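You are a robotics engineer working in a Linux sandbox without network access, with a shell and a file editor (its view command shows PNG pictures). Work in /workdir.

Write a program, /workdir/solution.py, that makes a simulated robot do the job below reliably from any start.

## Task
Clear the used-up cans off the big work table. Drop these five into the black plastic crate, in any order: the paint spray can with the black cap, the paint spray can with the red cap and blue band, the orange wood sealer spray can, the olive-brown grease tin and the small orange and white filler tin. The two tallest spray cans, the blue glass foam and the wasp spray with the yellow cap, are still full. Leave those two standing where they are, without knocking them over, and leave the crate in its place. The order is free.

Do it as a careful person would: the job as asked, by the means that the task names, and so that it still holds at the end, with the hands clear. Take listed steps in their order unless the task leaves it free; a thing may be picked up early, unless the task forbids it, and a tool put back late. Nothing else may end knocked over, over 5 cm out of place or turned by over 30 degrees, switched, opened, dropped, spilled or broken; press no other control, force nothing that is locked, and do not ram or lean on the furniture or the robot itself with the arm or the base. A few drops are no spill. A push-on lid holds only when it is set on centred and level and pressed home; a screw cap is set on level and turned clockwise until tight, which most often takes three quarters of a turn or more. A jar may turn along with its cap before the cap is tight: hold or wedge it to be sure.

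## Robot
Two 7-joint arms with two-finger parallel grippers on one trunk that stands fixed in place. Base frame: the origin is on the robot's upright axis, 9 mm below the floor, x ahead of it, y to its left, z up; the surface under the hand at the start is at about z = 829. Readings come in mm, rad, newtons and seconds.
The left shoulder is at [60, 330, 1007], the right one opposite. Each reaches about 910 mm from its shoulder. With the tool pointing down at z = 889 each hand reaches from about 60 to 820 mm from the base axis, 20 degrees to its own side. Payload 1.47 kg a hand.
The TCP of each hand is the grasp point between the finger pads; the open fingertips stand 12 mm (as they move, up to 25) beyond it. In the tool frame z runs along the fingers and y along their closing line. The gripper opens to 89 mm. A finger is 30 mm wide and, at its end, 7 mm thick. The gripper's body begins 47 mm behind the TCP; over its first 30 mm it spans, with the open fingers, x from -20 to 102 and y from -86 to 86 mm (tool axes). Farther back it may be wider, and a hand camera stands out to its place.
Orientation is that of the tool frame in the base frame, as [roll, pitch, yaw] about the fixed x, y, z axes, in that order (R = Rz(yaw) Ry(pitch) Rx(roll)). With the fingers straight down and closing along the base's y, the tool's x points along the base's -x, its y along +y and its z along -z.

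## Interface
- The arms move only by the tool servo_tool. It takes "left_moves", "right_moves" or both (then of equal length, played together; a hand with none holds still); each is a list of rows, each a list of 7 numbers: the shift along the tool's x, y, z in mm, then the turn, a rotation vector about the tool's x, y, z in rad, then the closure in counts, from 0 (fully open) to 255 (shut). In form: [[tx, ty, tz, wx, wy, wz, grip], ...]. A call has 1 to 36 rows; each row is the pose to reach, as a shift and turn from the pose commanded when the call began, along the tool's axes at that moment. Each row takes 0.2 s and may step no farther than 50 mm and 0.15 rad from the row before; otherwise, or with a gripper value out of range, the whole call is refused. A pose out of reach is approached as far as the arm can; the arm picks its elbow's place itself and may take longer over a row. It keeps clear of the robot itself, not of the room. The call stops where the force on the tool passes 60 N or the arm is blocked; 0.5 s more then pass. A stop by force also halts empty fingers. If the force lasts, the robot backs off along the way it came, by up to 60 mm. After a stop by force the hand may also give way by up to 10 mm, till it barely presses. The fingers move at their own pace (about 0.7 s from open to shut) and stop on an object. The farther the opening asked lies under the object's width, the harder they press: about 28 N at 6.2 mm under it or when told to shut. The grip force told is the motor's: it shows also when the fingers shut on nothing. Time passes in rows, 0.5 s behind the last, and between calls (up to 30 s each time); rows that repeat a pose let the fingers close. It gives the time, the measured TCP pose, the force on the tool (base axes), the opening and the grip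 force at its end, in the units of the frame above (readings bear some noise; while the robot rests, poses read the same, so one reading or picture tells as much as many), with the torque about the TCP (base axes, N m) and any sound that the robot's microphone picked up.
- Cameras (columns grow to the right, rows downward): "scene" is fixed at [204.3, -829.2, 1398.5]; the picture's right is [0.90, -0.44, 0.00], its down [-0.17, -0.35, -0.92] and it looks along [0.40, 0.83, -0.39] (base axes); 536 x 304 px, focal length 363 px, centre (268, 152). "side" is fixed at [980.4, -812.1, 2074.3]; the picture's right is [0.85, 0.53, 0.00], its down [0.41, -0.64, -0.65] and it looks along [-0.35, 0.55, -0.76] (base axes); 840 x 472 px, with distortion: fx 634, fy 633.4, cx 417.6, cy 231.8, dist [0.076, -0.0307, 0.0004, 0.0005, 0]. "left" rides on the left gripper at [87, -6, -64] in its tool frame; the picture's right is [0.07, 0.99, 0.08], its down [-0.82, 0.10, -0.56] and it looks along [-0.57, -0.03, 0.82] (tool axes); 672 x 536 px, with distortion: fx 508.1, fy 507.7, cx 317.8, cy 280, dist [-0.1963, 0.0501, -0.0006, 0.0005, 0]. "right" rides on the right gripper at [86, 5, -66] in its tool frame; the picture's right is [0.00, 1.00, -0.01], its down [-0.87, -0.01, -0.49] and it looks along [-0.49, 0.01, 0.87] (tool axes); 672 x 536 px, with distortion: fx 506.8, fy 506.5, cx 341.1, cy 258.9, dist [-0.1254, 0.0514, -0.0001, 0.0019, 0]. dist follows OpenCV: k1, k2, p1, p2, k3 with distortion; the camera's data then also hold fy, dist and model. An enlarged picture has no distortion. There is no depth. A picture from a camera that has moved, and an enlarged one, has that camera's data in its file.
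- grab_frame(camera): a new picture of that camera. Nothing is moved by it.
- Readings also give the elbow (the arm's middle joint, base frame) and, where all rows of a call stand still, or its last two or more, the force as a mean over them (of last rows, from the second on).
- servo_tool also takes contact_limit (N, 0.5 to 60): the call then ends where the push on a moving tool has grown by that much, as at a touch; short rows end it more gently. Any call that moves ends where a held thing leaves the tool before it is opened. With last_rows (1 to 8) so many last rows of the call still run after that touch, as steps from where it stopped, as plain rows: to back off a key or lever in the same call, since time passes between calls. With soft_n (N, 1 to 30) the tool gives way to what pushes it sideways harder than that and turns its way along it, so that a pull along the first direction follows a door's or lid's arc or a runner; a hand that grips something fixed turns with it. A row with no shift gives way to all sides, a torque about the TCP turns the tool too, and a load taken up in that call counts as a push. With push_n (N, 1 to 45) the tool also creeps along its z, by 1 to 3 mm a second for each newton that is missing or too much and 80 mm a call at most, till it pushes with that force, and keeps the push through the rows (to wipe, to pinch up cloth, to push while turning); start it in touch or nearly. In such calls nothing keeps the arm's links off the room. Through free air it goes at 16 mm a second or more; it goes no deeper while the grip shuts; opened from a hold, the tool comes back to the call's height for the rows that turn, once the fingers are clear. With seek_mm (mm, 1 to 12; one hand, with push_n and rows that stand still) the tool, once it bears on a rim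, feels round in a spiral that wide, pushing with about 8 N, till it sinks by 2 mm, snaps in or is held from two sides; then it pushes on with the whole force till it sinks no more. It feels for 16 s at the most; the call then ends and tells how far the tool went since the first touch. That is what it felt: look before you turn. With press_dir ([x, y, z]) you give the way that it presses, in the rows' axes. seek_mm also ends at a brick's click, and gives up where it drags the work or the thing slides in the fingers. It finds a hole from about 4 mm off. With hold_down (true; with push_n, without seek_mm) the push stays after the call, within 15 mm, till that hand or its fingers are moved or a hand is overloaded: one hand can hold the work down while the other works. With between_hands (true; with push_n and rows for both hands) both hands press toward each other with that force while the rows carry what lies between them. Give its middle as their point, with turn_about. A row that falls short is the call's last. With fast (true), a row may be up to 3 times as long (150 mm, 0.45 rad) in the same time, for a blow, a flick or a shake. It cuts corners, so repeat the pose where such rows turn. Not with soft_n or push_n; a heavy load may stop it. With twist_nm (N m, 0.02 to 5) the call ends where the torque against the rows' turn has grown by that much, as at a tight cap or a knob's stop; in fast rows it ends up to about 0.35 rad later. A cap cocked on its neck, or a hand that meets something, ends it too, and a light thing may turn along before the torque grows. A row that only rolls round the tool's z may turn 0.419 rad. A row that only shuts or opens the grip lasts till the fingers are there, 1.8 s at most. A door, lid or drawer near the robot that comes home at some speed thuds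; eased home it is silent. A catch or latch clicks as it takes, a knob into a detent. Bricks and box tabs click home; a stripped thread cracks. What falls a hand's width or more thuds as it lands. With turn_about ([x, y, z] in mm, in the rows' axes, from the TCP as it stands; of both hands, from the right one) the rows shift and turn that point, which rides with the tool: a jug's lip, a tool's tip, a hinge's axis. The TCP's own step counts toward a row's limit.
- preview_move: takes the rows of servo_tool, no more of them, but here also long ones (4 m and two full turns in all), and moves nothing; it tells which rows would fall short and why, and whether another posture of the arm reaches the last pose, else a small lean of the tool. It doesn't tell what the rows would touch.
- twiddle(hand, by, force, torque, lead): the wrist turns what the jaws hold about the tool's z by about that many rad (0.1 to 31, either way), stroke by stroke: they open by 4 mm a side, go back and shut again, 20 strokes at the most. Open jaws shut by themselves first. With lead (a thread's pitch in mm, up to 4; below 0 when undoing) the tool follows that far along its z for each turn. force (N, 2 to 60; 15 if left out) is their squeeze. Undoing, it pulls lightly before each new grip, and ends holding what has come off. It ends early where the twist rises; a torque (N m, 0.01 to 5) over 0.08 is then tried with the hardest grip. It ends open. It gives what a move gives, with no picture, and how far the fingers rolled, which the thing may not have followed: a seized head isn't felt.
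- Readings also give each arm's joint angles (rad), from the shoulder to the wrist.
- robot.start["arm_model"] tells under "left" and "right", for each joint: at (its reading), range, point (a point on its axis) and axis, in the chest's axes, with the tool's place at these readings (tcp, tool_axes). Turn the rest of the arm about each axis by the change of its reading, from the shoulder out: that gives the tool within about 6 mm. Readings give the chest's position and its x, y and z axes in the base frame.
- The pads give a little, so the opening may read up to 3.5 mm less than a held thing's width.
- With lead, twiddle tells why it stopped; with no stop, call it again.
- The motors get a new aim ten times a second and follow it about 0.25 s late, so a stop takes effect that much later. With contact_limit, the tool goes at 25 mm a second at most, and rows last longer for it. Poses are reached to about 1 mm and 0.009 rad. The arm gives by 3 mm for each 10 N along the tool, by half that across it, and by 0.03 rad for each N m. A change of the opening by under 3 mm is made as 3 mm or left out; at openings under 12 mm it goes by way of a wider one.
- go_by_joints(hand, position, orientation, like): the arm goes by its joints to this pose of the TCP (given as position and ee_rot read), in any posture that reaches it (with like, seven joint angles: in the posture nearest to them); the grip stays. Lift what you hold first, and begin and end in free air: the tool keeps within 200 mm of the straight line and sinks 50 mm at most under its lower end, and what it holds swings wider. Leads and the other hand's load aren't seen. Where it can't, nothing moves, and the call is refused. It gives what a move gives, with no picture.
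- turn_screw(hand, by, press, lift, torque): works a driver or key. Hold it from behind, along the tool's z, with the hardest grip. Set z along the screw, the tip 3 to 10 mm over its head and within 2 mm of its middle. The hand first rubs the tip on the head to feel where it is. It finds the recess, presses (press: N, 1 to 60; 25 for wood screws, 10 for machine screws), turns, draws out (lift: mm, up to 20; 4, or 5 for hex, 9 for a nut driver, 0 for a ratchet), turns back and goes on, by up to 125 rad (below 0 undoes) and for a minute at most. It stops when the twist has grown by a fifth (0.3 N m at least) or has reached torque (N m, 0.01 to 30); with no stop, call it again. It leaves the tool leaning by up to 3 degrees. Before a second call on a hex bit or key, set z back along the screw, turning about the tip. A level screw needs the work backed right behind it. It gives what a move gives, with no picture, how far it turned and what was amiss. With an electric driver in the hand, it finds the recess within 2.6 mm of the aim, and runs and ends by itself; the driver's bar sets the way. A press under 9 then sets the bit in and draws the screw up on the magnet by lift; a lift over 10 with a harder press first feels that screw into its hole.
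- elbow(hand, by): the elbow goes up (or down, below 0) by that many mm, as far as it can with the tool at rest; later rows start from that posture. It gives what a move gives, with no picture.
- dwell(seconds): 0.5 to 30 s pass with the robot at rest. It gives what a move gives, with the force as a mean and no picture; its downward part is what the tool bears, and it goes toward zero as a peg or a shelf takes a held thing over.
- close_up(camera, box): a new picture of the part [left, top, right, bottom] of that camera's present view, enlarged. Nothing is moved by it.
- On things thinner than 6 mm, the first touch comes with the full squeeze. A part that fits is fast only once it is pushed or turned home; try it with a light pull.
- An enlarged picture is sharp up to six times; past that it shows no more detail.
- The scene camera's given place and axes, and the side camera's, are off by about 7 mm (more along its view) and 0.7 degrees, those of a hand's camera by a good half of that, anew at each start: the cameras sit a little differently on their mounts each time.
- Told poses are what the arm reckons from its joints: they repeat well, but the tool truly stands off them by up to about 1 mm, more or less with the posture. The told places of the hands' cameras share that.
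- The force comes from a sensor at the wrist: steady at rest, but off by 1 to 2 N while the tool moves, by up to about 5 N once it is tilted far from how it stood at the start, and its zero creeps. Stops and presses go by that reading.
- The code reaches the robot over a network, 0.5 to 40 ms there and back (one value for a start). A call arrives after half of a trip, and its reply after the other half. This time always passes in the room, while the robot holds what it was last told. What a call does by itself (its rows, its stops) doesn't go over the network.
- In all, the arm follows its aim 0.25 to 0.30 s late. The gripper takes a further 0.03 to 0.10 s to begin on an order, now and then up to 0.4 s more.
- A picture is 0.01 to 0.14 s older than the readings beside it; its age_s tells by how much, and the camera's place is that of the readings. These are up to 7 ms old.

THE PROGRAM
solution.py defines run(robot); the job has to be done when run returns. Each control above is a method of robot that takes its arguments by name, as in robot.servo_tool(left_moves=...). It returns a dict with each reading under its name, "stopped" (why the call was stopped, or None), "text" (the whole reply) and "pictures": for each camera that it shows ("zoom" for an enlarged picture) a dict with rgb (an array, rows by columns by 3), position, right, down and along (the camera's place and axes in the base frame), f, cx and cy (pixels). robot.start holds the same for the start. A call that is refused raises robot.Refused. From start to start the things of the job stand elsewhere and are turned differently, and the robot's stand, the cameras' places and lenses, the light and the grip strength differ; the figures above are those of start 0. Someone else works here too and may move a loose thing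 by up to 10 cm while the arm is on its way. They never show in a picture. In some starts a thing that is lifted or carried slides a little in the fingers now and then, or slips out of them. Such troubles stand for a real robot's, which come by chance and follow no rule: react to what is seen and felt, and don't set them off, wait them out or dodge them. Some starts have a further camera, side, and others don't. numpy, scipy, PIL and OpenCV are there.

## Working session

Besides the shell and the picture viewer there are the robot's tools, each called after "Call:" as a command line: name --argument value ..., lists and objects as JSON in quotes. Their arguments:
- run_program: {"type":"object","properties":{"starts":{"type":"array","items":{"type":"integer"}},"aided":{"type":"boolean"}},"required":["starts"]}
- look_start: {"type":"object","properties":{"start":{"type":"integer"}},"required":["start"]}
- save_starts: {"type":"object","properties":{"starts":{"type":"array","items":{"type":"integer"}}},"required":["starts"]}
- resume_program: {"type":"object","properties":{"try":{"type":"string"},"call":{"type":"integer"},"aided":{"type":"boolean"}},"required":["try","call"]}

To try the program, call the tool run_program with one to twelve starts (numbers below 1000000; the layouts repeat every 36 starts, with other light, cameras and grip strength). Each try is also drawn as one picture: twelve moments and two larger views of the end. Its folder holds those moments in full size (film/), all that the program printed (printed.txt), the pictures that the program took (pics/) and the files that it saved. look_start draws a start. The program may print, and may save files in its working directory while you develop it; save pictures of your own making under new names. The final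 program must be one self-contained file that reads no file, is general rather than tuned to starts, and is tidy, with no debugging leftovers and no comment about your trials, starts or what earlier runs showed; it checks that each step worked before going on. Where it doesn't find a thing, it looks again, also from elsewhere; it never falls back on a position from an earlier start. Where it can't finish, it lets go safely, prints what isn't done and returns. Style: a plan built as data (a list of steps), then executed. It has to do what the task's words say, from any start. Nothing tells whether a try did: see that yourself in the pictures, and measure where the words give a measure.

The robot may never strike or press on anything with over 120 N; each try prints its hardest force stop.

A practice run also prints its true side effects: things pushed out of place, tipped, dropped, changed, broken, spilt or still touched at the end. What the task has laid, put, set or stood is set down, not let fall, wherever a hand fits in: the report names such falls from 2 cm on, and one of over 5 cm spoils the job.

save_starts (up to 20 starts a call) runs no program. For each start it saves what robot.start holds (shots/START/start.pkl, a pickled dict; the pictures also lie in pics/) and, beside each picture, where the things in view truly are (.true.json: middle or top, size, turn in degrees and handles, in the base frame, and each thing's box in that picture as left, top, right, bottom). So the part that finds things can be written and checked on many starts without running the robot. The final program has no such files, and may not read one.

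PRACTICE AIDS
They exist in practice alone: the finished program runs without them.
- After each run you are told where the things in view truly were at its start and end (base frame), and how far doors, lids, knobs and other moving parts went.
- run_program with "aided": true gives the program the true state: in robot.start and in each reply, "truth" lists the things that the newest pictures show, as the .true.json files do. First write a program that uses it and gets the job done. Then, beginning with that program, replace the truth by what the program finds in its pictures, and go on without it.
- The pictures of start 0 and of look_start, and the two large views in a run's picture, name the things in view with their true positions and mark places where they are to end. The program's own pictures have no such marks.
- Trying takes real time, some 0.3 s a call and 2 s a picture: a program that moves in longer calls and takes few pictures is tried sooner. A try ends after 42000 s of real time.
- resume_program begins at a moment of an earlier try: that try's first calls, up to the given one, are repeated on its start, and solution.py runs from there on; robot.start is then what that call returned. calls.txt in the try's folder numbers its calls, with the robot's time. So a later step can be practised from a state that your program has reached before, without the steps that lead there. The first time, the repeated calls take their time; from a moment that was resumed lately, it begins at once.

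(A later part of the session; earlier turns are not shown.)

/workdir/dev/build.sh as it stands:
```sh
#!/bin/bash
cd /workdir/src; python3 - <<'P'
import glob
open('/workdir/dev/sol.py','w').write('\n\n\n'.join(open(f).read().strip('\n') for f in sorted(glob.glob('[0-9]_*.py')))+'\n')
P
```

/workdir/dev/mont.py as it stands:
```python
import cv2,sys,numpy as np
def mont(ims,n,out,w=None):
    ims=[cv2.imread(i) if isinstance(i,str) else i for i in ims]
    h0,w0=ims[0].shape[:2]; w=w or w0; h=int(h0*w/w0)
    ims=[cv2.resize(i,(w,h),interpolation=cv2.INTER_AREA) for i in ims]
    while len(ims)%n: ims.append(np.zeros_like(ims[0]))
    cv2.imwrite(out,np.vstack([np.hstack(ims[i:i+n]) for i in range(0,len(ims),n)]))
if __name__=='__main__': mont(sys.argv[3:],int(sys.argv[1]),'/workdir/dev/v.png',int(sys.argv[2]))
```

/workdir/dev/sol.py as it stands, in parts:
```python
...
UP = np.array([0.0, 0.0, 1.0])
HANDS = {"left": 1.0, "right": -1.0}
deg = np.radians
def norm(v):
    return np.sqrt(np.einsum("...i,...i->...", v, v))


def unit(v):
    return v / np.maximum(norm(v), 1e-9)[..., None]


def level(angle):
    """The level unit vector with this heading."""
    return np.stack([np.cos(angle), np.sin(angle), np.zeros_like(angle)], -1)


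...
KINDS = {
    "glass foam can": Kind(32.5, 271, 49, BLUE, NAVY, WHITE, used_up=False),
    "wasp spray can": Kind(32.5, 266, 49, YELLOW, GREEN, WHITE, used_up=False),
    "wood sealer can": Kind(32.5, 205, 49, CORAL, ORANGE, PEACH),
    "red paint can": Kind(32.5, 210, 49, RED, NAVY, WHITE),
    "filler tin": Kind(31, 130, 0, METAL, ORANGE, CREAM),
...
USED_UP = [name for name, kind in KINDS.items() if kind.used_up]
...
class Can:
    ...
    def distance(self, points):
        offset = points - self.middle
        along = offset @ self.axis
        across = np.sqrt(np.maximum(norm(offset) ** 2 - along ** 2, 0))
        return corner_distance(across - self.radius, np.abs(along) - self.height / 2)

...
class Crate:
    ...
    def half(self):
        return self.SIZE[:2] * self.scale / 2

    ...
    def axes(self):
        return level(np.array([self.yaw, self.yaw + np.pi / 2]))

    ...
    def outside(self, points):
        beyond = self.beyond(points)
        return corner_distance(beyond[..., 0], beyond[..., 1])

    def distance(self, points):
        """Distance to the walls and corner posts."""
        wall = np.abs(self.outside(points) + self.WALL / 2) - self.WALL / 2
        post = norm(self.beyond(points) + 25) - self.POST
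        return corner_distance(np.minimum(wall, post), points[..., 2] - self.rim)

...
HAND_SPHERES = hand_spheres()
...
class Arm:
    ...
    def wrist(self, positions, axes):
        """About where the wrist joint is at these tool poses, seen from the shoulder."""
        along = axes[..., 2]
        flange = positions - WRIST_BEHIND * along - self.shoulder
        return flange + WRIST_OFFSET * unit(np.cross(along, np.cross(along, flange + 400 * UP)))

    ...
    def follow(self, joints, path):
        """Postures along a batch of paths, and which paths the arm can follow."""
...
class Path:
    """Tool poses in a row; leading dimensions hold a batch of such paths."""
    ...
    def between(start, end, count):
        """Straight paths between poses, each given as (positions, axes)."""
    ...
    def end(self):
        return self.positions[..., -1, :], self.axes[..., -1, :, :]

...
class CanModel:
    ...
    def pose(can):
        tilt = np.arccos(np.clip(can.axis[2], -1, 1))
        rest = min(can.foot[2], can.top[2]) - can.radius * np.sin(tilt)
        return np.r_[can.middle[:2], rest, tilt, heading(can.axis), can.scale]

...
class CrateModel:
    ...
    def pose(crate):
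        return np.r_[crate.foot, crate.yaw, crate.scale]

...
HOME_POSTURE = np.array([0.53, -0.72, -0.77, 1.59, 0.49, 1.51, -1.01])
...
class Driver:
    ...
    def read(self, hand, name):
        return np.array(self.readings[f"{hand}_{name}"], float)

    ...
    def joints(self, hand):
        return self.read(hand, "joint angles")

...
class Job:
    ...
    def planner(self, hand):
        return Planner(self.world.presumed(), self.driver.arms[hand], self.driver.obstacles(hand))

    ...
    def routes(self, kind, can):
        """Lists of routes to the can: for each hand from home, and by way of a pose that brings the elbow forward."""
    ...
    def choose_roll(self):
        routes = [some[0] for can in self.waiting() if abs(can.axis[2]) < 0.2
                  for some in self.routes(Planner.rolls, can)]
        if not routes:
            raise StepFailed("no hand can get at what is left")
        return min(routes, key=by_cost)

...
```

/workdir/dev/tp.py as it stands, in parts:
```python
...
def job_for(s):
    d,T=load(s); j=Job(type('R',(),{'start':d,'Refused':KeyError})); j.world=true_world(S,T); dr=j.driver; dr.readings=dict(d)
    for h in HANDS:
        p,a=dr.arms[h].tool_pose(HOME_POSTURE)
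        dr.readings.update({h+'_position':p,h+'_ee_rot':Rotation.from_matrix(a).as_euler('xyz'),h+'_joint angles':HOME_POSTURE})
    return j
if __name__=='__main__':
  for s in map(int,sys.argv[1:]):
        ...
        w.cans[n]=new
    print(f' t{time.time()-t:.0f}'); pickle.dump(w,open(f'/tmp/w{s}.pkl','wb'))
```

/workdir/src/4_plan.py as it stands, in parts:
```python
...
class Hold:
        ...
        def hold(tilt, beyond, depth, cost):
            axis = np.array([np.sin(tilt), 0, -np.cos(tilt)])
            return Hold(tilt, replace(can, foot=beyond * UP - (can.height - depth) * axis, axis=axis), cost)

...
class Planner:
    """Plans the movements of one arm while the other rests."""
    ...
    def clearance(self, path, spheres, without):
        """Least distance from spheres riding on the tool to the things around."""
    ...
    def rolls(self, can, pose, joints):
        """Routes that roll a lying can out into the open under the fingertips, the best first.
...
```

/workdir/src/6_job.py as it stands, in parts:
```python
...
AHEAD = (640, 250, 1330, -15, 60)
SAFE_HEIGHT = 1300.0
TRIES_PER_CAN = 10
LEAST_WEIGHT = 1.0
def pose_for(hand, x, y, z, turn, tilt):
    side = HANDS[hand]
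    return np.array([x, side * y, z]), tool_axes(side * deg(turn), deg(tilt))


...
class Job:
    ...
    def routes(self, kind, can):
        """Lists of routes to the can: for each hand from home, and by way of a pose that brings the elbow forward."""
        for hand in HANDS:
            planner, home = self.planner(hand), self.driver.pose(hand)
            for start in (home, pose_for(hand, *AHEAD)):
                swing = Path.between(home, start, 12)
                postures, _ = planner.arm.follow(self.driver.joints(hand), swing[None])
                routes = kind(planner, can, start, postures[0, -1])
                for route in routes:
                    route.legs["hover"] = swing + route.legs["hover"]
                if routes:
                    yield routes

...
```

Call:
run_program --starts '[61,81,1008,1015,1021,1025,1026,1029]'

```text
start 61: the program ran to its end; ended at 436 s after 216 calls; force stops 0; side effects: none; picture: runs/034_start61/film.png
truly, at the start (base frame, mm): black paint can middle [433.0, 232.0, 905.0], turned -116.0 degrees; scrap crate middle [746.0, -90.0, 899.0], turned 84.0 degrees; red paint can middle [436.0, -426.0, 915.0], turned -47.0 degrees; wood sealer can middle [495.0, -144.0, 913.0], turned 0.0 degrees; grease tin middle [528.0, 55.0, 888.0], turned 19.0 degrees; filler tin middle [339.0, 40.0, 878.0], turned 53.0 degrees; glass foam can middle [570.0, 191.0, 948.0], turned 58.0 degrees; wasp spray can middle [501.0, -225.0, 945.0], turned 177.0 degrees; spray can cap middle [501.0, -225.0, 1068.0], turned 177.0 degrees; spray can cap middle [436.0, -426.0, 1010.0], turned -47.0 degrees; spray can cap middle [495.0, -144.0, 1004.0], turned 0.0 degrees; spray can cap middle [433.0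, 232.0, 988.0], turned -116.0 degrees; spray can cap middle [570.0, 191.0, 1074.0], turned 58.0 degrees
truly, at the end (base frame, mm): black paint can middle [735.0, -208.0, 917.0], turned 105.0 degrees; scrap crate middle [746.0, -90.0, 899.0], turned 84.0 degrees; red paint can middle [817.0, -233.0, 928.0], turned -135.0 degrees; wood sealer can middle [727.0, 49.0, 925.0], turned 43.0 degrees; grease tin middle [797.0, -111.0, 900.0], turned -4.0 degrees; filler tin middle [804.0, 3.0, 890.0], turned 150.0 degrees; glass foam can middle [570.0, 191.0, 948.0], turned 58.0 degrees; wasp spray can middle [501.0, -225.0, 945.0], turned 177.0 degrees; spray can cap middle [501.0, -225.0, 1068.0], turned 177.0 degrees; spray can cap middle [570.0, 191.0, 1074.0], turned 58.0 degrees
truly, parts that move: left screw slides from 0 (shut) to 22 (open) mm: 0 at the start, 0 to 0 on the way, 0 at the end; right screw slides from 0 (shut) to 22 (open) mm: 0 at the start, 0 to 0 on the way, 0 at the end; nail slides from 0 (shut) to 22 (open) mm: 0 at the start, 0 to 0 on the way, 0 at the end
Could not lift the red paint can: stopped in row 8 (right hand): the held thing left the tool; the commanded pose is now the measured one
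Could not carry the wood sealer can: stopped in row 6 (left hand): the held thing left the tool; the commanded pose is now the measured one
Done: the five used-up cans are in the crate and the two full ones stand.

start 81: the program ran to its end; ended at 392 s after 188 calls; force stops 0; side effects: none; picture: runs/034_start81/film.png
truly, at the start (base frame, mm): black paint can middle [476.0, 9.0, 907.0], turned 174.0 degrees; scrap crate middle [864.0, -106.0, 900.0], turned -91.0 degrees; red paint can middle [433.0, -379.0, 917.0], turned -66.0 degrees; wood sealer can middle [611.0, -183.0, 915.0], turned 110.0 degrees; grease tin middle [536.0, -73.0, 895.0], turned 100.0 degrees; filler tin middle [505.0, -261.0, 885.0], turned 30.0 degrees; glass foam can middle [570.0, 61.0, 948.0], turned -91.0 degrees; wasp spray can middle [566.0, -407.0, 945.0], turned 47.0 degrees; spray can cap middle [476.0, 9.0, 987.0], turned 174.0 degrees; spray can cap middle [433.0, -379.0, 1007.0], turned -66.0 degrees; spray can cap middle [570.0, 61.0, 1069.0], turned -91.0 degrees; spray can cap middle [566.0, -407.0, 1063.0], turned 47.0 degrees; spray can cap middle [611.0, -183.0, 1002.0], turned 110.0 degrees
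truly, at the end (base frame, mm): black paint can middle [806.0, -110.0, 918.0], turned 91.0 degrees; scrap crate middle [865.0, -106.0, 900.0], turned -91.0 degrees; red paint can middle [824.0, 10.0, 929.0], turned -49.0 degrees; wood sealer can middle [833.0, -221.0, 926.0], turned 73.0 degrees; grease tin middle [694.0, -15.0, 847.0], turned 5.0 degrees; filler tin middle [909.0, -198.0, 896.0], turned 62.0 degrees; glass foam can middle [570.0, 61.0, 948.0], turned -91.0 degrees; wasp spray can middle [566.0, -407.0, 945.0], turned 47.0 degrees; spray can cap middle [566.0, -407.0, 1063.0], turned 47.0 degrees
truly, parts that move: left screw slides from 0 (shut) to 22 (open) mm: 0 at the start, 0 to 0 on the way, 0 at the end; right screw slides from 0 (shut) to 22 (open) mm: 0 at the start, 0 to 0 on the way, 0 at the end; nail slides from 0 (shut) to 22 (open) mm: 0 at the start, 0 to 0 on the way, 0 at the end; teal drill trigger slides from 0 (shut) to 8 (open) mm: -0 at the start, -0 to -0 on the way, -0 at the end
Could not carry the grease tin: stopped in row 10 (right hand): the held thing left the tool; the commanded pose is now the measured one
Could not hold the black paint can: it slid 20 mm in the fingers
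Could not clear a can: no hand can get at what is left
Not done, or not confirmed: the grease tin is not in the crate

start 1008: the program ran to its end; ended at 340 s after 172 calls; force stops 0; side effects: none; picture: runs/034_start1008/film.png
truly, at the start (base frame, mm): black paint can middle [500.0, 424.0, 911.0], turned -78.0 degrees; scrap crate middle [863.0, 16.0, 910.0], turned -81.0 degrees; red paint can middle [436.0, -312.0, 920.0], turned -59.0 degrees; wood sealer can middle [512.0, 212.0, 918.0], turned -173.0 degrees; grease tin middle [376.0, 314.0, 904.0], turned 51.0 degrees; filler tin middle [465.0, -47.0, 894.0], turned -12.0 degrees; glass foam can middle [515.0, 111.0, 949.0], turned 56.0 degrees; wasp spray can middle [606.0, -237.0, 947.0], turned 111.0 degrees; spray can cap middle [515.0, 111.0, 1063.0], turned 56.0 degrees; spray can cap middle [436.0, -312.0, 1005.0], turned -59.0 degrees; spray can cap middle [606.0, -237.0, 1058.0], turned 111.0 degrees; spray can cap middle [512.0, 212.0, 1000.0], turned -173.0 degrees; spray can cap middle [500.0, 424.0, 986.0], turned -78.0 degrees
truly, at the end (base frame, mm): black paint can middle [865.0, 1.0, 922.0], turned -107.0 degrees; scrap crate middle [863.0, 16.0, 910.0], turned -81.0 degrees; red paint can middle [789.0, 128.0, 932.0], turned -15.0 degrees; wood sealer can middle [796.0, -46.0, 930.0], turned -147.0 degrees; grease tin middle [875.0, 109.0, 915.0], turned 80.0 degrees; filler tin middle [859.0, -89.0, 905.0], turned -105.0 degrees; glass foam can middle [515.0, 111.0, 949.0], turned 56.0 degrees; wasp spray can middle [606.0, -237.0, 947.0], turned 111.0 degrees; spray can cap middle [606.0, -237.0, 1058.0], turned 111.0 degrees
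truly, parts that move: left screw slides from 0 (shut) to 22 (open) mm: 0 at the start, 0 to 0 on the way, 0 at the end; right screw slides from 0 (shut) to 22 (open) mm: 0 at the start, 0 to 0 on the way, 0 at the end; nail slides from 0 (shut) to 22 (open) mm: 0 at the start, 0 to 0 on the way, 0 at the end; teal drill trigger slides from 0 (shut) to 8 (open) mm: -0 at the start, -0 to -0 on the way, -0 at the end
Done: the five used-up cans are in the crate and the two full ones stand.

start 1015: the program ran to its end; ended at 325 s after 167 calls; force stops 0; side effects: none; picture: runs/034_start1015/film.png
truly, at the start (base frame, mm): black paint can middle [464.0, 160.0, 907.0], turned 100.0 degrees; scrap crate middle [859.0, -111.0, 911.0], turned 86.0 degrees; red paint can middle [374.0, -579.0, 917.0], turned 56.0 degrees; wood sealer can middle [413.0, 8.0, 915.0], turned 156.0 degrees; grease tin middle [528.0, 17.0, 899.0], turned 5.0 degrees; filler tin middle [556.0, -91.0, 889.0], turned -24.0 degrees; glass foam can middle [602.0, 105.0, 946.0], turned -83.0 degrees; wasp spray can middle [478.0, -250.0, 944.0], turned 117.0 degrees; spray can cap middle [478.0, -250.0, 1057.0], turned 117.0 degrees; spray can cap middle [413.0, 8.0, 998.0], turned 156.0 degrees; spray can cap middle [464.0, 160.0, 983.0], turned 100.0 degrees; spray can cap middle [602.0, 105.0, 1061.0], turned -83.0 degrees; spray can cap middle [374.0, -579.0, 1003.0], turned 56.0 degrees
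truly, at the end (base frame, mm): black paint can middle [803.0, 12.0, 920.0], turned 95.0 degrees; scrap crate middle [859.0, -111.0, 911.0], turned 86.0 degrees; red paint can middle [907.0, -131.0, 929.0], turned 17.0 degrees; wood sealer can middle [914.0, -239.0, 927.0], turned 116.0 degrees; grease tin middle [785.0, -228.0, 911.0], turned -88.0 degrees; filler tin middle [855.0, -195.0, 901.0], turned -158.0 degrees; glass foam can middle [602.0, 105.0, 946.0], turned -83.0 degrees; wasp spray can middle [478.0, -250.0, 944.0], turned 117.0 degrees; spray can cap middle [478.0, -250.0, 1057.0], turned 117.0 degrees
truly, parts that move: right screw slides from 0 (shut) to 22 (open) mm: 0 at the start, 0 to 0 on the way, 0 at the end; left screw slides from 0 (shut) to 22 (open) mm: 0 at the start, 0 to 0 on the way, 0 at the end; teal drill chuck turns from 0 (shut) to 360 (open) degrees: 0 at the start, 0 to 0 on the way, 0 at the end
Done: the five used-up cans are in the crate and the two full ones stand.

start 1021: the program ran to its end; ended at 356 s after 163 calls; force stops 0; side effects: none; picture: runs/034_start1021/film.png
truly, at the start (base frame, mm): black paint can middle [393.0, 194.0, 905.0], turned -90.0 degrees; scrap crate middle [796.0, -176.0, 893.0], turned -95.0 degrees; red paint can middle [466.0, -501.0, 916.0], turned -77.0 degrees; wood sealer can middle [586.0, -209.0, 913.0], turned -174.0 degrees; grease tin middle [505.0, 132.0, 889.0], turned -5.0 degrees; filler tin middle [347.0, -195.0, 879.0], turned 76.0 degrees; glass foam can middle [412.0, 1.0, 948.0], turned -158.0 degrees; wasp spray can middle [377.0, -395.0, 945.0], turned 145.0 degrees; spray can cap middle [412.0, 1.0, 1074.0], turned -158.0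 degrees; spray can cap middle [377.0, -395.0, 1069.0], turned 145.0 degrees; spray can cap middle [393.0, 194.0, 989.0], turned -90.0 degrees; spray can cap middle [586.0, -209.0, 1005.0], turned -174.0 degrees; spray can cap middle [466.0, -501.0, 1010.0], turned -77.0 degrees
truly, at the end (base frame, mm): black paint can middle [843.0, -79.0, 916.0], turned -58.0 degrees; scrap crate middle [796.0, -175.0, 893.0], turned -95.0 degrees; red paint can middle [769.0, -279.0, 927.0], turned -86.0 degrees; wood sealer can middle [764.0, -46.0, 924.0], turned 147.0 degrees; grease tin middle [865.0, -251.0, 900.0], turned -128.0 degrees; filler tin middle [779.0, -163.0, 856.0], turned -4.0 degrees; glass foam can middle [412.0, 1.0, 948.0], turned -158.0 degrees; wasp spray can middle [377.0, -395.0, 945.0], turned 145.0 degrees; spray can cap middle [377.0, -395.0, 1069.0], turned 145.0 degrees
truly, parts that move: nail slides from 0 (shut) to 22 (open) mm: 0 at the start, 0 to 0 on the way, 0 at the end; right screw slides from 0 (shut) to 22 (open) mm: 0 at the start, 0 to 0 on the way, 0 at the end; left screw slides from 0 (shut) to 22 (open) mm: 0 at the start, 0 to 0 on the way, 0 at the end; teal drill trigger slides from 0 (shut) to 8 (open) mm: -0 at the start, -0 to -0 on the way, -0 at the end
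Could not carry the filler tin: stopped in row 17 (right hand): the held thing left the tool; the commanded pose is now the measured one
Done: the five used-up cans are in the crate and the two full ones stand.

start 1025: the program ran to its end; ended at 357 s after 165 calls; force stops 0; side effects: none; picture: runs/034_start1025/film.png
truly, at the start (base frame, mm): black paint can middle [466.0, 211.0, 921.0], turned 32.0 degrees; scrap crate middle [864.0, -5.0, 914.0], turned 179.0 degrees; red paint can middle [415.0, -500.0, 932.0], turned 166.0 degrees; wood sealer can middle [511.0, -237.0, 929.0], turned -170.0 degrees; grease tin middle [500.0, -29.0, 904.0], turned 48.0 degrees; filler tin middle [398.0, -292.0, 894.0], turned -157.0 degrees; glass foam can middle [638.0, 199.0, 964.0], turned 90.0 degrees; wasp spray can middle [443.0, -140.0, 961.0], turned 29.0 degrees; spray can cap middle [443.0, -140.0, 1085.0], turned 29.0 degrees; spray can cap middle [511.0, -237.0, 1021.0], turned -170.0 degrees; spray can cap middle [466.0, 211.0, 1005.0], turned 32.0 degrees; spray can cap middle [415.0, -500.0, 1026.0], turned 166.0 degrees; spray can cap middle [638.0, 199.0, 1091.0], turned 90.0 degrees
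truly, at the end (base frame, mm): black paint can middle [891.0, 57.0, 933.0], turned 102.0 degrees; scrap crate middle [864.0, -5.0, 914.0], turned 179.0 degrees; red paint can middle [748.0, -26.0, 944.0], turned -170.0 degrees; wood sealer can middle [737.0, 77.0, 941.0], turned 147.0 degrees; grease tin middle [827.0, 38.0, 916.0], turned 112.0 degrees; filler tin middle [850.0, -63.0, 872.0], turned 71.0 degrees; glass foam can middle [638.0, 199.0, 964.0], turned 90.0 degrees; wasp spray can middle [443.0, -140.0, 961.0], turned 29.0 degrees; spray can cap middle [443.0, -140.0, 1085.0], turned 29.0 degrees
truly, parts that move: nail slides from 0 (shut) to 22 (open) mm: 0 at the start, 0 to 0 on the way, 0 at the end; right screw slides from 0 (shut) to 22 (open) mm: 0 at the start, 0 to 0 on the way, 0 at the end; teal drill trigger slides from 0 (shut) to 8 (open) mm: -0 at the start, -0 to -0 on the way, -0 at the end; left screw slides from 0 (shut) to 22 (open) mm: 0 at the start, 0 to 0 on the way, 0 at the end
Done: the five used-up cans are in the crate and the two full ones stand.

start 1026: the program ran to its end; ended at 315 s after 166 calls; force stops 0; side effects: none; picture: runs/034_start1026/film.png
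truly, at the start (base frame, mm): black paint can middle [628.0, 389.0, 900.0], turned -68.0 degrees; scrap crate middle [842.0, -137.0, 900.0], turned -90.0 degrees; red paint can middle [376.0, -470.0, 910.0], turned -104.0 degrees; wood sealer can middle [616.0, 145.0, 907.0], turned -176.0 degrees; grease tin middle [436.0, 1.0, 895.0], turned -78.0 degrees; filler tin middle [522.0, -181.0, 885.0], turned 42.0 degrees; glass foam can middle [505.0, 113.0, 938.0], turned 78.0 degrees; wasp spray can middle [541.0, -327.0, 935.0], turned 120.0 degrees; spray can cap middle [505.0, 113.0, 1048.0], turned 78.0 degrees; spray can cap middle [541.0, -327.0, 1044.0], turned 120.0 degrees; spray can cap middle [376.0, -470.0, 992.0], turned -104.0 degrees; spray can cap middle [616.0, 145.0, 987.0], turned -176.0 degrees
truly, at the end (base frame, mm): black paint can middle [856.0, -22.0, 911.0], turned -86.0 degrees; scrap crate middle [842.0, -137.0, 900.0], turned -90.0 degrees; red paint can middle [826.0, -249.0, 921.0], turned -118.0 degrees; wood sealer can middle [771.0, -53.0, 918.0], turned -93.0 degrees; grease tin middle [893.0, -220.0, 906.0], turned -135.0 degrees; filler tin middle [872.0, -105.0, 896.0], turned 30.0 degrees; glass foam can middle [505.0, 113.0, 938.0], turned 78.0 degrees; wasp spray can middle [541.0, -327.0, 935.0], turned 120.0 degrees; spray can cap middle [541.0, -327.0, 1044.0], turned 120.0 degrees
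truly, parts that move: nail slides from 0 (shut) to 22 (open) mm: 0 at the start, 0 to 0 on the way, 0 at the end; right screw slides from 0 (shut) to 22 (open) mm: 0 at the start, 0 to 0 on the way, 0 at the end; left screw slides from 0 (shut) to 22 (open) mm: 0 at the start, 0 to 0 on the way, 0 at the end
Done: the five used-up cans are in the crate and the two full ones stand.

start 1029: the program ran to its end; ended at 364 s after 168 calls; force stops 0; side effects: none; picture: runs/034_start1029/film.png
truly, at the start (base frame, mm): black paint can middle [536.0, 222.0, 901.0], turned -162.0 degrees; scrap crate middle [880.0, -77.0, 903.0], turned -81.0 degrees; red paint can middle [481.0, -316.0, 910.0], turned 91.0 degrees; wood sealer can middle [455.0, -78.0, 908.0], turned -90.0 degrees; grease tin middle [478.0, 25.0, 892.0], turned -29.0 degrees; filler tin middle [345.0, -50.0, 882.0], turned -11.0 degrees; glass foam can middle [370.0, 161.0, 939.0], turned -11.0 degrees; wasp spray can middle [603.0, -81.0, 937.0], turned 158.0 degrees; spray can cap middle [370.0, 161.0, 1054.0], turned -11.0 degrees; spray can cap middle [536.0, 222.0, 977.0], turned -162.0 degrees; spray can cap middle [455.0, -78.0, 991.0], turned -90.0 degrees; spray can cap middle [603.0, -81.0, 1050.0], turned 158.0 degrees; spray can cap middle [481.0, -316.0, 996.0], turned 91.0 degrees
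truly, at the end (base frame, mm): black paint can middle [785.0, -33.0, 913.0], turned -145.0 degrees; scrap crate middle [880.0, -77.0, 903.0], turned -81.0 degrees; red paint can middle [835.0, -210.0, 922.0], turned 26.0 degrees; wood sealer can middle [884.0, -64.0, 920.0], turned -111.0 degrees; grease tin middle [843.0, 34.0, 904.0], turned 58.0 degrees; filler tin middle [909.0, -171.0, 894.0], turned -13.0 degrees; glass foam can middle [370.0, 161.0, 939.0], turned -11.0 degrees; wasp spray can middle [603.0, -81.0, 937.0], turned 158.0 degrees; spray can cap middle [370.0, 161.0, 1054.0], turned -11.0 degrees
truly, parts that move: nail slides from 0 (shut) to 22 (open) mm: 0 at the start, 0 to 0 on the way, 0 at the end; right screw slides from 0 (shut) to 22 (open) mm: 0 at the start, 0 to 0 on the way, 0 at the end; left screw slides from 0 (shut) to 22 (open) mm: 0 at the start, 0 to 0 on the way, 0 at the end; teal drill trigger slides from 0 (shut) to 8 (open) mm: -0 at the start, -0 to -0 on the way, -0 at the end
Done: the five used-up cans are in the crate and the two full ones stand.
```

```bash
cd /workdir; ls runs/034_start81/pics | tail -8; tail -5 runs/034_start81/calls.txt; cat dev/hook_roll.py | head -40; cat dev/common.py
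```

```text
207_left.json
207_left.png
213_right.json
213_right.png
216_right.json
216_right.png
217_left.json
217_left.png
184 387.9 s grab_frame
185 390.9 s servo_tool
186 392.2 s go_by_joints
187 392.3 s grab_frame
188 392.3 s grab_frame

_run2=run
def run(robot):
    land=Planner.landings; choose=Job.choose_pick; st=dict(n=0)
    def land2(self,can,lying):
        if st['n']>1: return land(self,can,lying)
        g=grid(np.arange(450,700,15.),np.arange(-400,400,15.),[self.world.table+can.radius],deg(np.arange(0,360,30.)))
        d=self.world.distance(g[:,:3],can.name); g=g[(d>125)&(self.world.crate.outside(g[:,:3])>0)]
        return g[:,:3],g[:,3],np.zeros(len(g))
    def choose2(self):
        st['n']+=1; self.world.dropped_in-={n for n,c in self.world.cans.items() if not self.world.crate.holds(c)}
        print([(c.name[:3],c.middle.round().tolist(),c.axis.round(2).tolist()) for c in self.waiting() if not c.upright])
        if st['n']>4: raise StepFailed('end')
        return (None,None) if st['n'] in (2,3) else choose(self)
    Planner.landings=land2; Job.choose_pick=choose2
    _run2(robot)
import pickle, json, numpy as np
def load(s):
    d=pickle.load(open(f'/workdir/shots/{s}/start.pkl','rb'))
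    d.update(d['pictures']); T={}
    caps=[]
    import glob
    for f in sorted(glob.glob(f'/workdir/shots/{s}/pics/*.true.json')):
        for t in json.load(open(f))['things']:
            if t['name']=='spray can cap': caps.append(t)
            else: T[t['name']]=t
    for n,t in T.items():
        t['top']=t['foot_top_z'][1]
        for c in caps:
            if np.hypot(c['centre'][0]-t['centre'][0],c['centre'][1]-t['centre'][1])<5: t['top']=c['foot_top_z'][1]; t['cap']=c
    return d,T

def true_world(S,T):
    z=T['scrap crate']['foot_top_z'][0]; c=T['scrap crate']
    w=S.World(z,S.Crate(np.array([*c['centre'][:2],z]),np.radians(c['yaw']),c['size'][0]/400))
    sc=T['glass foam can']['size'][2]/254.5
    for n in S.KINDS:
        w.cans[n]=S.Can(n,np.array([*T[n]['centre'][:2],z]),S.UP,sc if S.KINDS[n].cap else 1.)
    return w
```

View /workdir/runs/034_start81/film.png

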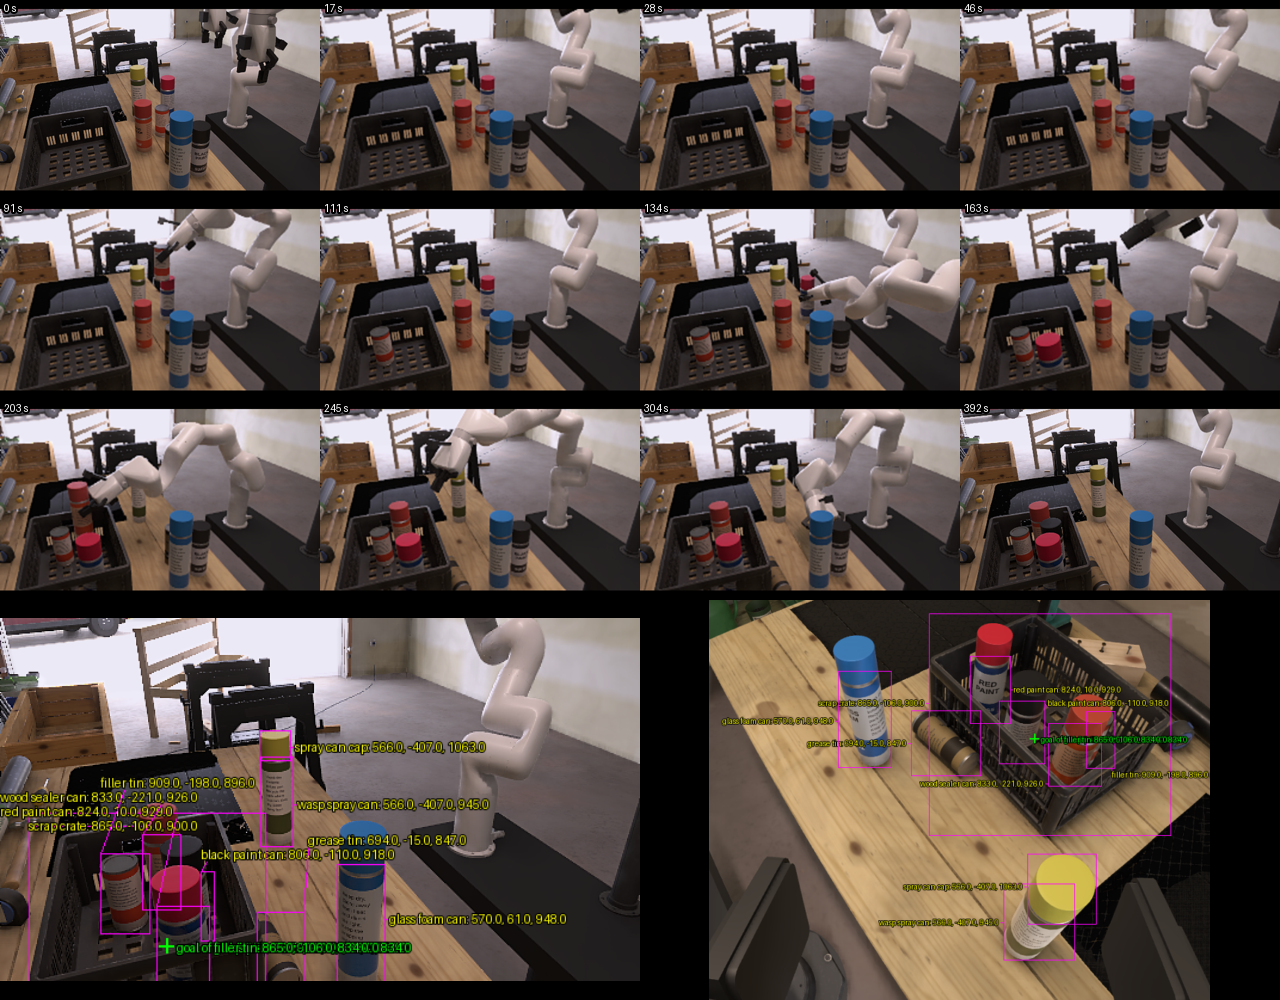

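```bash
cd /workdir/dev; cat > r1.py <<'E'
from tp import *
np.set_printoptions(precision=1,suppress=True,linewidth=200)
def case():
    j=job_for(9); w=j.world
    for n,xy in {'black paint can':(806,-110),'red paint can':(824,10),'wood sealer can':(833,-221),'filler tin':(909,-198)}.items():
        w.cans[n]=replace(w.cans[n],foot=np.r_[xy,w.crate.floor])
    g=w.cans['grease tin']; ax=level(np.array(deg(-91.))); w.cans['grease tin']=replace(g,axis=ax,foot=np.r_[694,-15,w.table+28]-75*ax)
    return j
if __name__=='__main__':
    j=case(); w=j.world; can=w.cans['grease tin']; print(w.crate,w.crate.outside(can.middle))
    ap=Planner.approaches; tr=Planner.try_paths
    def ap2(self,hold,goals,back,pose,joints):
        p,a=goals; path=Path.between((p-back*a[...,2],a),goals,4)
        cl=self.clearance(path,HAND_SPHERES,hold.can.name)
        print(self.arm.hand,round(np.degrees(hold.tilt)),'clear',cl.round(),'wrist',norm(self.arm.wrist(p,a)).round()[cl>5])
        return ap(self,hold,goals,back,pose,joints)
    def tr2(self,joints,path,sp,name):
        c,e=tr(self,joints,path,sp,name); print('    able',self.arm.follow(joints,path)[1]*1,'cl',self.clearance(path,sp,name),'cost',c); return c,e
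    Planner.approaches=ap2; Planner.try_paths=tr2
    for h in HANDS: print(len(j.planner(h).rolls(can,j.driver.pose(h),j.driver.joints(h))))
E
python3 r1.py
```

```text
Crate(foot=array([ 864., -106.,  820.]), yaw=np.float64(-1.5882496193148399), scale=0.95) 29.06227716237933
left -26 clear [ 11.  15.  20. -20. -10.  -0. -18. -10.   0. -17. -11.  -5. -26. -19. -16.] wrist [621. 628. 636.]
    able [0 0 0] cl [ -6.6 -11.9 -17.5] cost [inf inf inf]
left -19 clear [ 12.  13.  13. -21.  -9.   3.   0.   7.  10.   3.   8.  13. -24. -12.  -1.] wrist [647. 655. 662. 583. 589. 569. 575.]
    able [0 0 0 0 1 0 0] cl [-10.6 -17.6 -22.5   4.8  10.3   4.3  11.3] cost [inf inf inf inf inf inf inf]
left -8 clear [  2.   2.   2. -15.  -4.   5.  -1.  -1.  -1.   5.   5.   5. -20.  -9.   2.] wrist []
left 8 clear [-18. -16. -14.  -8.  -1.   3. -18. -13.  -5. -17. -18. -15. -11.  -4.   1.] wrist []
left 19 clear [-10.  -6.   1.   3.   8.   9.   1.   2.   2.  -2.   5.   9.  10.  10.  10.] wrist [569. 575. 601. 607. 647. 655. 662.]
    able [1 1 0 0 0 0 0] cl [  4.3   9.3   5.3   9.3 -19.1 -19.1 -19.1] cost [inf inf inf inf inf inf inf]
left 26 clear [-27. -20. -16. -17. -11.  -5. -18. -10.   0. -20. -10.  -0.  11.  13.  13.] wrist [621. 628. 636.]
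    able [0 0 0] cl [  9.6 -23.4 -23.4] cost [inf inf inf]
0
right -26 clear [ 11.  15.  20. -20. -10.  -0. -18. -10.   0. -17. -11.  -5. -26. -19. -16.] wrist [509. 505. 500.]
    able [0 0 0] cl [ 9.6 15.1 19.9] cost [inf inf inf]
right -19 clear [ 12.  13.  13. -21.  -9.   3.   0.   7.  10.   3.   8.  13. -24. -12.  -1.] wrist [536. 532. 527. 572. 566. 590. 584.]
    able [0 0 0 0 0 0 0] cl [11.6 13.4 13.4  4.8 10.3  4.3 11.3] cost [inf inf inf inf inf inf inf]
right -8 clear [  2.   2.   2. -15.  -4.   5.  -1.  -1.  -1.   5.   5.   5. -20.  -9.   2.] wrist []
right 8 clear [-18. -16. -14.  -8.  -1.   3. -18. -13.  -5. -17. -18. -15. -11.  -4.   1.] wrist []
right 19 clear [-10.  -6.   1.   3.   8.   9.   1.   2.   2.  -2.   5.   9.  10.  10.  10.] wrist [590. 584. 558. 552. 536. 532. 527.]
    able [1 1 1 1 1 1 1] cl [ 4.3  9.3  5.3  9.3 10.4 10.4 10.4] cost [inf inf 4.5 2.9 2.4 2.3 2.3]
    able [1] cl [-22.8] cost [inf]
    able [1] cl [-12.1] cost [inf]
    able [1] cl [-7.2] cost [inf]
    able [1] cl [-4.7] cost [inf]
    able [1] cl [-2.5] cost [inf]
right 26 clear [-27. -20. -16. -17. -11.  -5. -18. -10.   0. -20. -10.  -0.  11.  13.  13.] wrist [509. 505. 500.]
    able [1 1 1] cl [ 9.6 13.  13. ] cost [2.6 1.6 1.6]
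    able [1] cl [-25.5] cost [inf]
    able [1] cl [-20.8] cost [inf]
    able [1] cl [-11.9] cost [inf]
0
```

```bash
cd /workdir/dev; cat > r2.py <<'E'
from r1 import *
np.set_printoptions(precision=2)
j=case(); w=j.world; can=w.cans['grease tin']; print(j.driver.arms['right'].range.T)
tr=Planner.try_paths; n=[0]
def tr2(self,joints,path,sp,name):
    n[0]+=1
    if n[0]==1:
        q,a=self.arm.follow(joints,path); print(np.c_[q[1],path.positions[1]][[0,2,4,6,8,10,12,13,16,19,22,25,29]],a); print(path.axes[1,-1])
    return tr(self,joints,path,sp,name)
Planner.try_paths=tr2
h='right'; j.planner(h).rolls(can,j.driver.pose(h),j.driver.joints(h))
E
python3 r2.py
```

```text
[[-3.05 -2.02 -3.05 -0.05 -3.05 -1.66 -3.05]
 [ 3.05  2.06  3.05  3.16  3.05  3.11  3.05]]
[[   0.56   -0.73   -0.73    1.68    0.48    1.43   -1.16  400.62 -405.57 1383.07]
 [   0.67   -0.72   -0.7     1.81    0.45    1.27   -1.46  440.72 -342.39 1349.32]
 [   0.82   -0.65   -0.71    1.87    0.43    1.14   -1.76  480.83 -279.2  1315.56]
 [   1.     -0.53   -0.77    1.86    0.42    1.04   -2.07  520.94 -216.01 1281.81]
 [   1.21   -0.36   -0.91    1.8     0.45    0.96   -2.39  561.05 -152.82 1248.05]
 [   1.45   -0.05   -1.19    1.67    0.67    0.98   -2.79  601.15  -89.64 1214.3 ]
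 [   1.29    0.38   -1.2     1.47    1.04    1.12   -3.2   641.26  -26.45 1180.54]
 [   1.19    0.5    -1.12    1.36    1.08    1.11   -3.32  661.31    5.15 1163.66]
 [   1.23    0.5    -1.1     1.51    1.14    1.     -3.42  661.31    5.15 1108.52]
 [   1.24    0.52   -1.05    1.61    1.22    0.91   -3.53  661.31    5.15 1053.38]
 [   1.21    0.57   -0.99    1.68    1.33    0.85   -3.65  661.31    5.15  998.24]
 [   1.17    0.63   -0.92    1.72    1.46    0.8    -3.77  661.31    5.15  943.1 ]
 [   1.13    0.71   -0.88    1.66    1.51    0.79   -3.77  672.26   22.59  921.29]] [False False False]
[[-0.9  -0.24  0.36]
 [ 0.02  0.81  0.58]
 [-0.44  0.53 -0.73]]
```

```bash
cd /workdir/dev; cat > r3.py <<'E'
from tp import *
import multiprocessing as mp
def make(kind,k):
    rnd=np.random.default_rng([k,sum(map(ord,kind))]); j=job_for(k%26); w=j.world; c=w.crate
    name=USED_UP[rnd.integers(5)]; can=w.cans[name]
    i=int(np.argmax(np.abs(c.axes[:,0]))); near=-c.axes[i]*np.sign(c.axes[i,0]); along=c.axes[1-i]; hn,ha=c.half[i],c.half[1-i]
    spots=[(hn-85,-ha+80),(hn-75,0),(hn-85,ha-80),(hn-170,-80),(hn-170,80)]
    for n,(a,b) in zip(sorted(USED_UP,key=lambda n:-KINDS[n].cap),spots):
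        if n!=name: w.cans[n]=replace(w.cans[n],foot=c.foot+a*near+b*along+11*UP)
    while True:
        ang=level(np.array(rnd.uniform(0,6.28))); sg=rnd.choice([-1,1]); full=w.cans[list(KINDS)[rnd.integers(2)]]; ax=ang
        if kind=='wall': ax=along*sg; m=c.foot+near*(hn+can.radius-1)+along*rnd.uniform(-ha+20,ha-20)
        if kind=='side': ax=near*sg; m=c.foot+rnd.choice([-1,1])*along*(ha+can.radius-1)+near*rnd.uniform(hn-120,hn)
        if kind=='end': d=abs(ax@near); m=c.foot+near*(hn+d*can.height/2+np.sqrt(1-d*d)*can.radius)+along*rnd.uniform(-ha+20,ha-20)
        if kind=='full': m=full.foot+np.cross(ax,UP)*(full.radius+can.radius+1)+ax*rnd.uniform(-.5,.5)*can.height
        if kind=='free': m=np.r_[rnd.uniform(330,750),rnd.uniform(-600,500),w.table]
        if kind=='swall': ax=UP; m=c.foot+near*(hn+can.radius+rnd.uniform(1,15))+along*rnd.uniform(-ha,ha)
        if kind=='sfull': ax=UP; m=full.foot+ang*(full.radius+can.radius+rnd.uniform(1,15))
        new=replace(can,axis=ax,foot=m if ax is UP else m+can.radius*UP-ax*can.height/2)
        if w.distance(np.linspace(new.foot+28*ax,new.top-28*ax,9),name).min()>can.radius-5 and c.outside(new.middle)>0: break
    w.cans[name]=new; return j,name
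def one(a):
    j,name=make(*a); w=j.world
    for n in range(7):
        can=w.cans[name]
        if next(j.routes(Planner.picks,can),None): return str(n)
        try: r=j.choose_roll()
        except StepFailed: return f'X{n}({a[1]})'
        d=unit((r.legs['roll'].end[0]-r.legs['touch'].end[0])*(1,1,0)); w.cans[name]=replace(can,foot=can.foot+22*d)
    return f'L({a[1]})'
if __name__=='__main__':
    N=int(sys.argv[1]); P=mp.Pool(2)
    for kind in sys.argv[2:]:
        t=time.time(); print(kind,*P.map(one,[(kind,k) for k in range(N)],1),f't{time.time()-t:.0f}',flush=True)
E
timeout 570 python3 r3.py 26 wall end full free swall sfull side
```

```text
wall 3 2 X0(2) 2 2 2 2 0 1 X0(9) 2 X1(11) 2 2 X1(14) 2 2 2 2 2 0 2 0 3 2 2 t39
end 1 0 X0(2) 0 0 X0(5) X0(6) 0 0 0 0 0 0 0 1 0 1 0 0 0 0 0 1 0 0 0 t14
full 0 0 0 0 0 0 0 0 0 2 0 0 0 0 0 0 0 0 0 0 0 0 0 0 0 2 t14
free 0 0 0 0 0 0 0 0 0 0 0 0 0 0 0 0 0 0 0 0 0 0 0 0 0 0 t13
swall X0(0) 0 X0(2) 0 0 X0(5) X0(6) 0 0 X0(9) 0 X0(11) X0(12) 0 X0(14) 0 0 0 0 0 0 X0(21) 0 0 0 0 t5
sfull 0 0 X0(2) X0(3) 0 0 0 0 0 0 0 0 0 0 X0(14) 0 0 0 0 0 X0(20) X0(21) 0 0 X0(24) X0(25) t4
side 1 2 2 0 2 2 2 2 2 0 2 2 2 1 X0(14) 3 2 2 3 2 1 X0(21) 1 2 2 1 t33
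```

```bash
cd /workdir/src; python3 - <<'E'
def sub(f,a,b):
    s=open(f).read(); assert s.count(a)==1,(f,a,s.count(a)); open(f,'w').write(s.replace(a,b))
sub('6_job.py','''        """Lists of routes to the can: for each hand from home, and by way of a pose that brings the elbow forward."""
        for hand in HANDS:
            planner, home = self.planner(hand), self.driver.pose(hand)
            for start in (home, pose_for(hand, *AHEAD)):
                swing = Path.between(home, start, 12)
''','''        """Lists of routes to the can, for each hand from home and by way of a pose that brings the elbow forward.

        For a fallen can, the wrist may also be wound the other way first.
        """
        for hand in HANDS:
            planner, home = self.planner(hand), self.driver.pose(hand)
            starts = [home, pose_for(hand, *AHEAD)]
            if not can.upright:
                wound = Rotation.from_rotvec(-HANDS[hand] * WIND_UP * UP).as_matrix()
                starts += [(position, axes @ wound) for position, axes in starts]
            for start in starts:
                swing = Path.between(home, start, 12)
''')
sub('6_job.py',"SAFE_HEIGHT = 1300.0\n","WIND_UP = 2.0\nSAFE_HEIGHT = 1300.0\n")
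E
cd ../dev; ./build.sh; cat > r4.py <<'E'
from r1 import *
np.set_printoptions(precision=2)
j=case()
for h in HANDS:
    home=j.driver.pose(h)
    for p,a in (home,pose_for(h,*AHEAD)):
        for wv in (0,-HANDS[h]*WIND_UP):
            q,ok=j.driver.arms[h].follow(HOME_POSTURE,Path.between(home,(p,a@Rotation.from_rotvec(wv*UP).as_matrix()),12)[None]); print(h,wv,q[0,-1],ok)
E
python3 r4.py
```

```text
left 0 [ 0.53 -0.72 -0.77  1.59  0.49  1.51 -1.01] [ True]
left -2.0 [ 0.12 -0.5  -0.7   1.55  0.8   1.69  0.79] [ True]
left 0 [ 0.2  -0.2  -0.08  1.75  0.21  0.56 -0.27] [ True]
left -2.0 [-0.3  -0.21  0.35  1.73  0.4   0.59  1.61] [ True]
right 0 [ 0.53 -0.72 -0.77  1.59  0.49  1.51 -1.01] [ True]
right 2.0 [ 0.12 -0.5  -0.7   1.56  0.8   1.69  0.79] [ True]
right 0 [ 0.2  -0.2  -0.08  1.75  0.21  0.56 -0.27] [ True]
right 2.0 [-0.3  -0.21  0.35  1.74  0.41  0.59  1.61] [ True]
```

```bash
cd /workdir/dev; timeout 570 python3 r3.py 26 wall end side; cat > r5.py <<'E'
from r3 import *
from mont import mont
out=[]
for a in sys.argv[1:]:
    kind,k=a.split(':'); j,name=make(kind,int(k)); w=j.world; im=np.full((420,600,3),255,np.uint8)
    P=lambda p:(int(300-p[1]/2),int(540-p[0]/2))
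    c=w.crate; cv2.polylines(im,[np.array([P(c.foot+(np.array(s)*c.half)@c.axes) for s in ((1,1),(1,-1),(-1,-1),(-1,1))])],True,(0,0,0),2)
    for n,cn in w.cans.items():
        col=(255,0,0) if n==name else (0,0,255) if n not in USED_UP else (150,150,150)
        if cn.upright: cv2.circle(im,P(cn.foot),int(cn.radius/2),col,-1)
        else: s=np.cross(cn.axis,UP)*cn.radius; cv2.fillConvexPoly(im,np.array([P(cn.foot+s),P(cn.top+s),P(cn.top-s),P(cn.foot-s)]),col)
    cv2.putText(im,a+' '+name,(5,20),0,.7,(0,0,0),2); out.append(im)
mont(out,4,'v.png',360)
E
python3 r5.py swall:0 swall:2 swall:5 swall:6 swall:9 swall:11 swall:12 swall:14 swall:21 sfull:2 sfull:3 sfull:14 sfull:20 sfull:21 sfull:24 sfull:25
```

```text
wall 3 2 X0(2) 2 2 2 2 0 1 X0(9) 2 X1(11) 2 2 X1(14) 2 2 2 2 2 0 2 0 3 2 2 t62
end 1 0 X0(2) 0 0 X0(5) X0(6) 0 0 0 0 0 0 0 1 0 1 0 0 0 0 0 1 0 0 0 t22
side 1 2 2 0 2 2 2 2 2 0 2 2 2 1 X0(14) 3 2 2 3 2 1 X0(21) 1 2 2 1 t55
```

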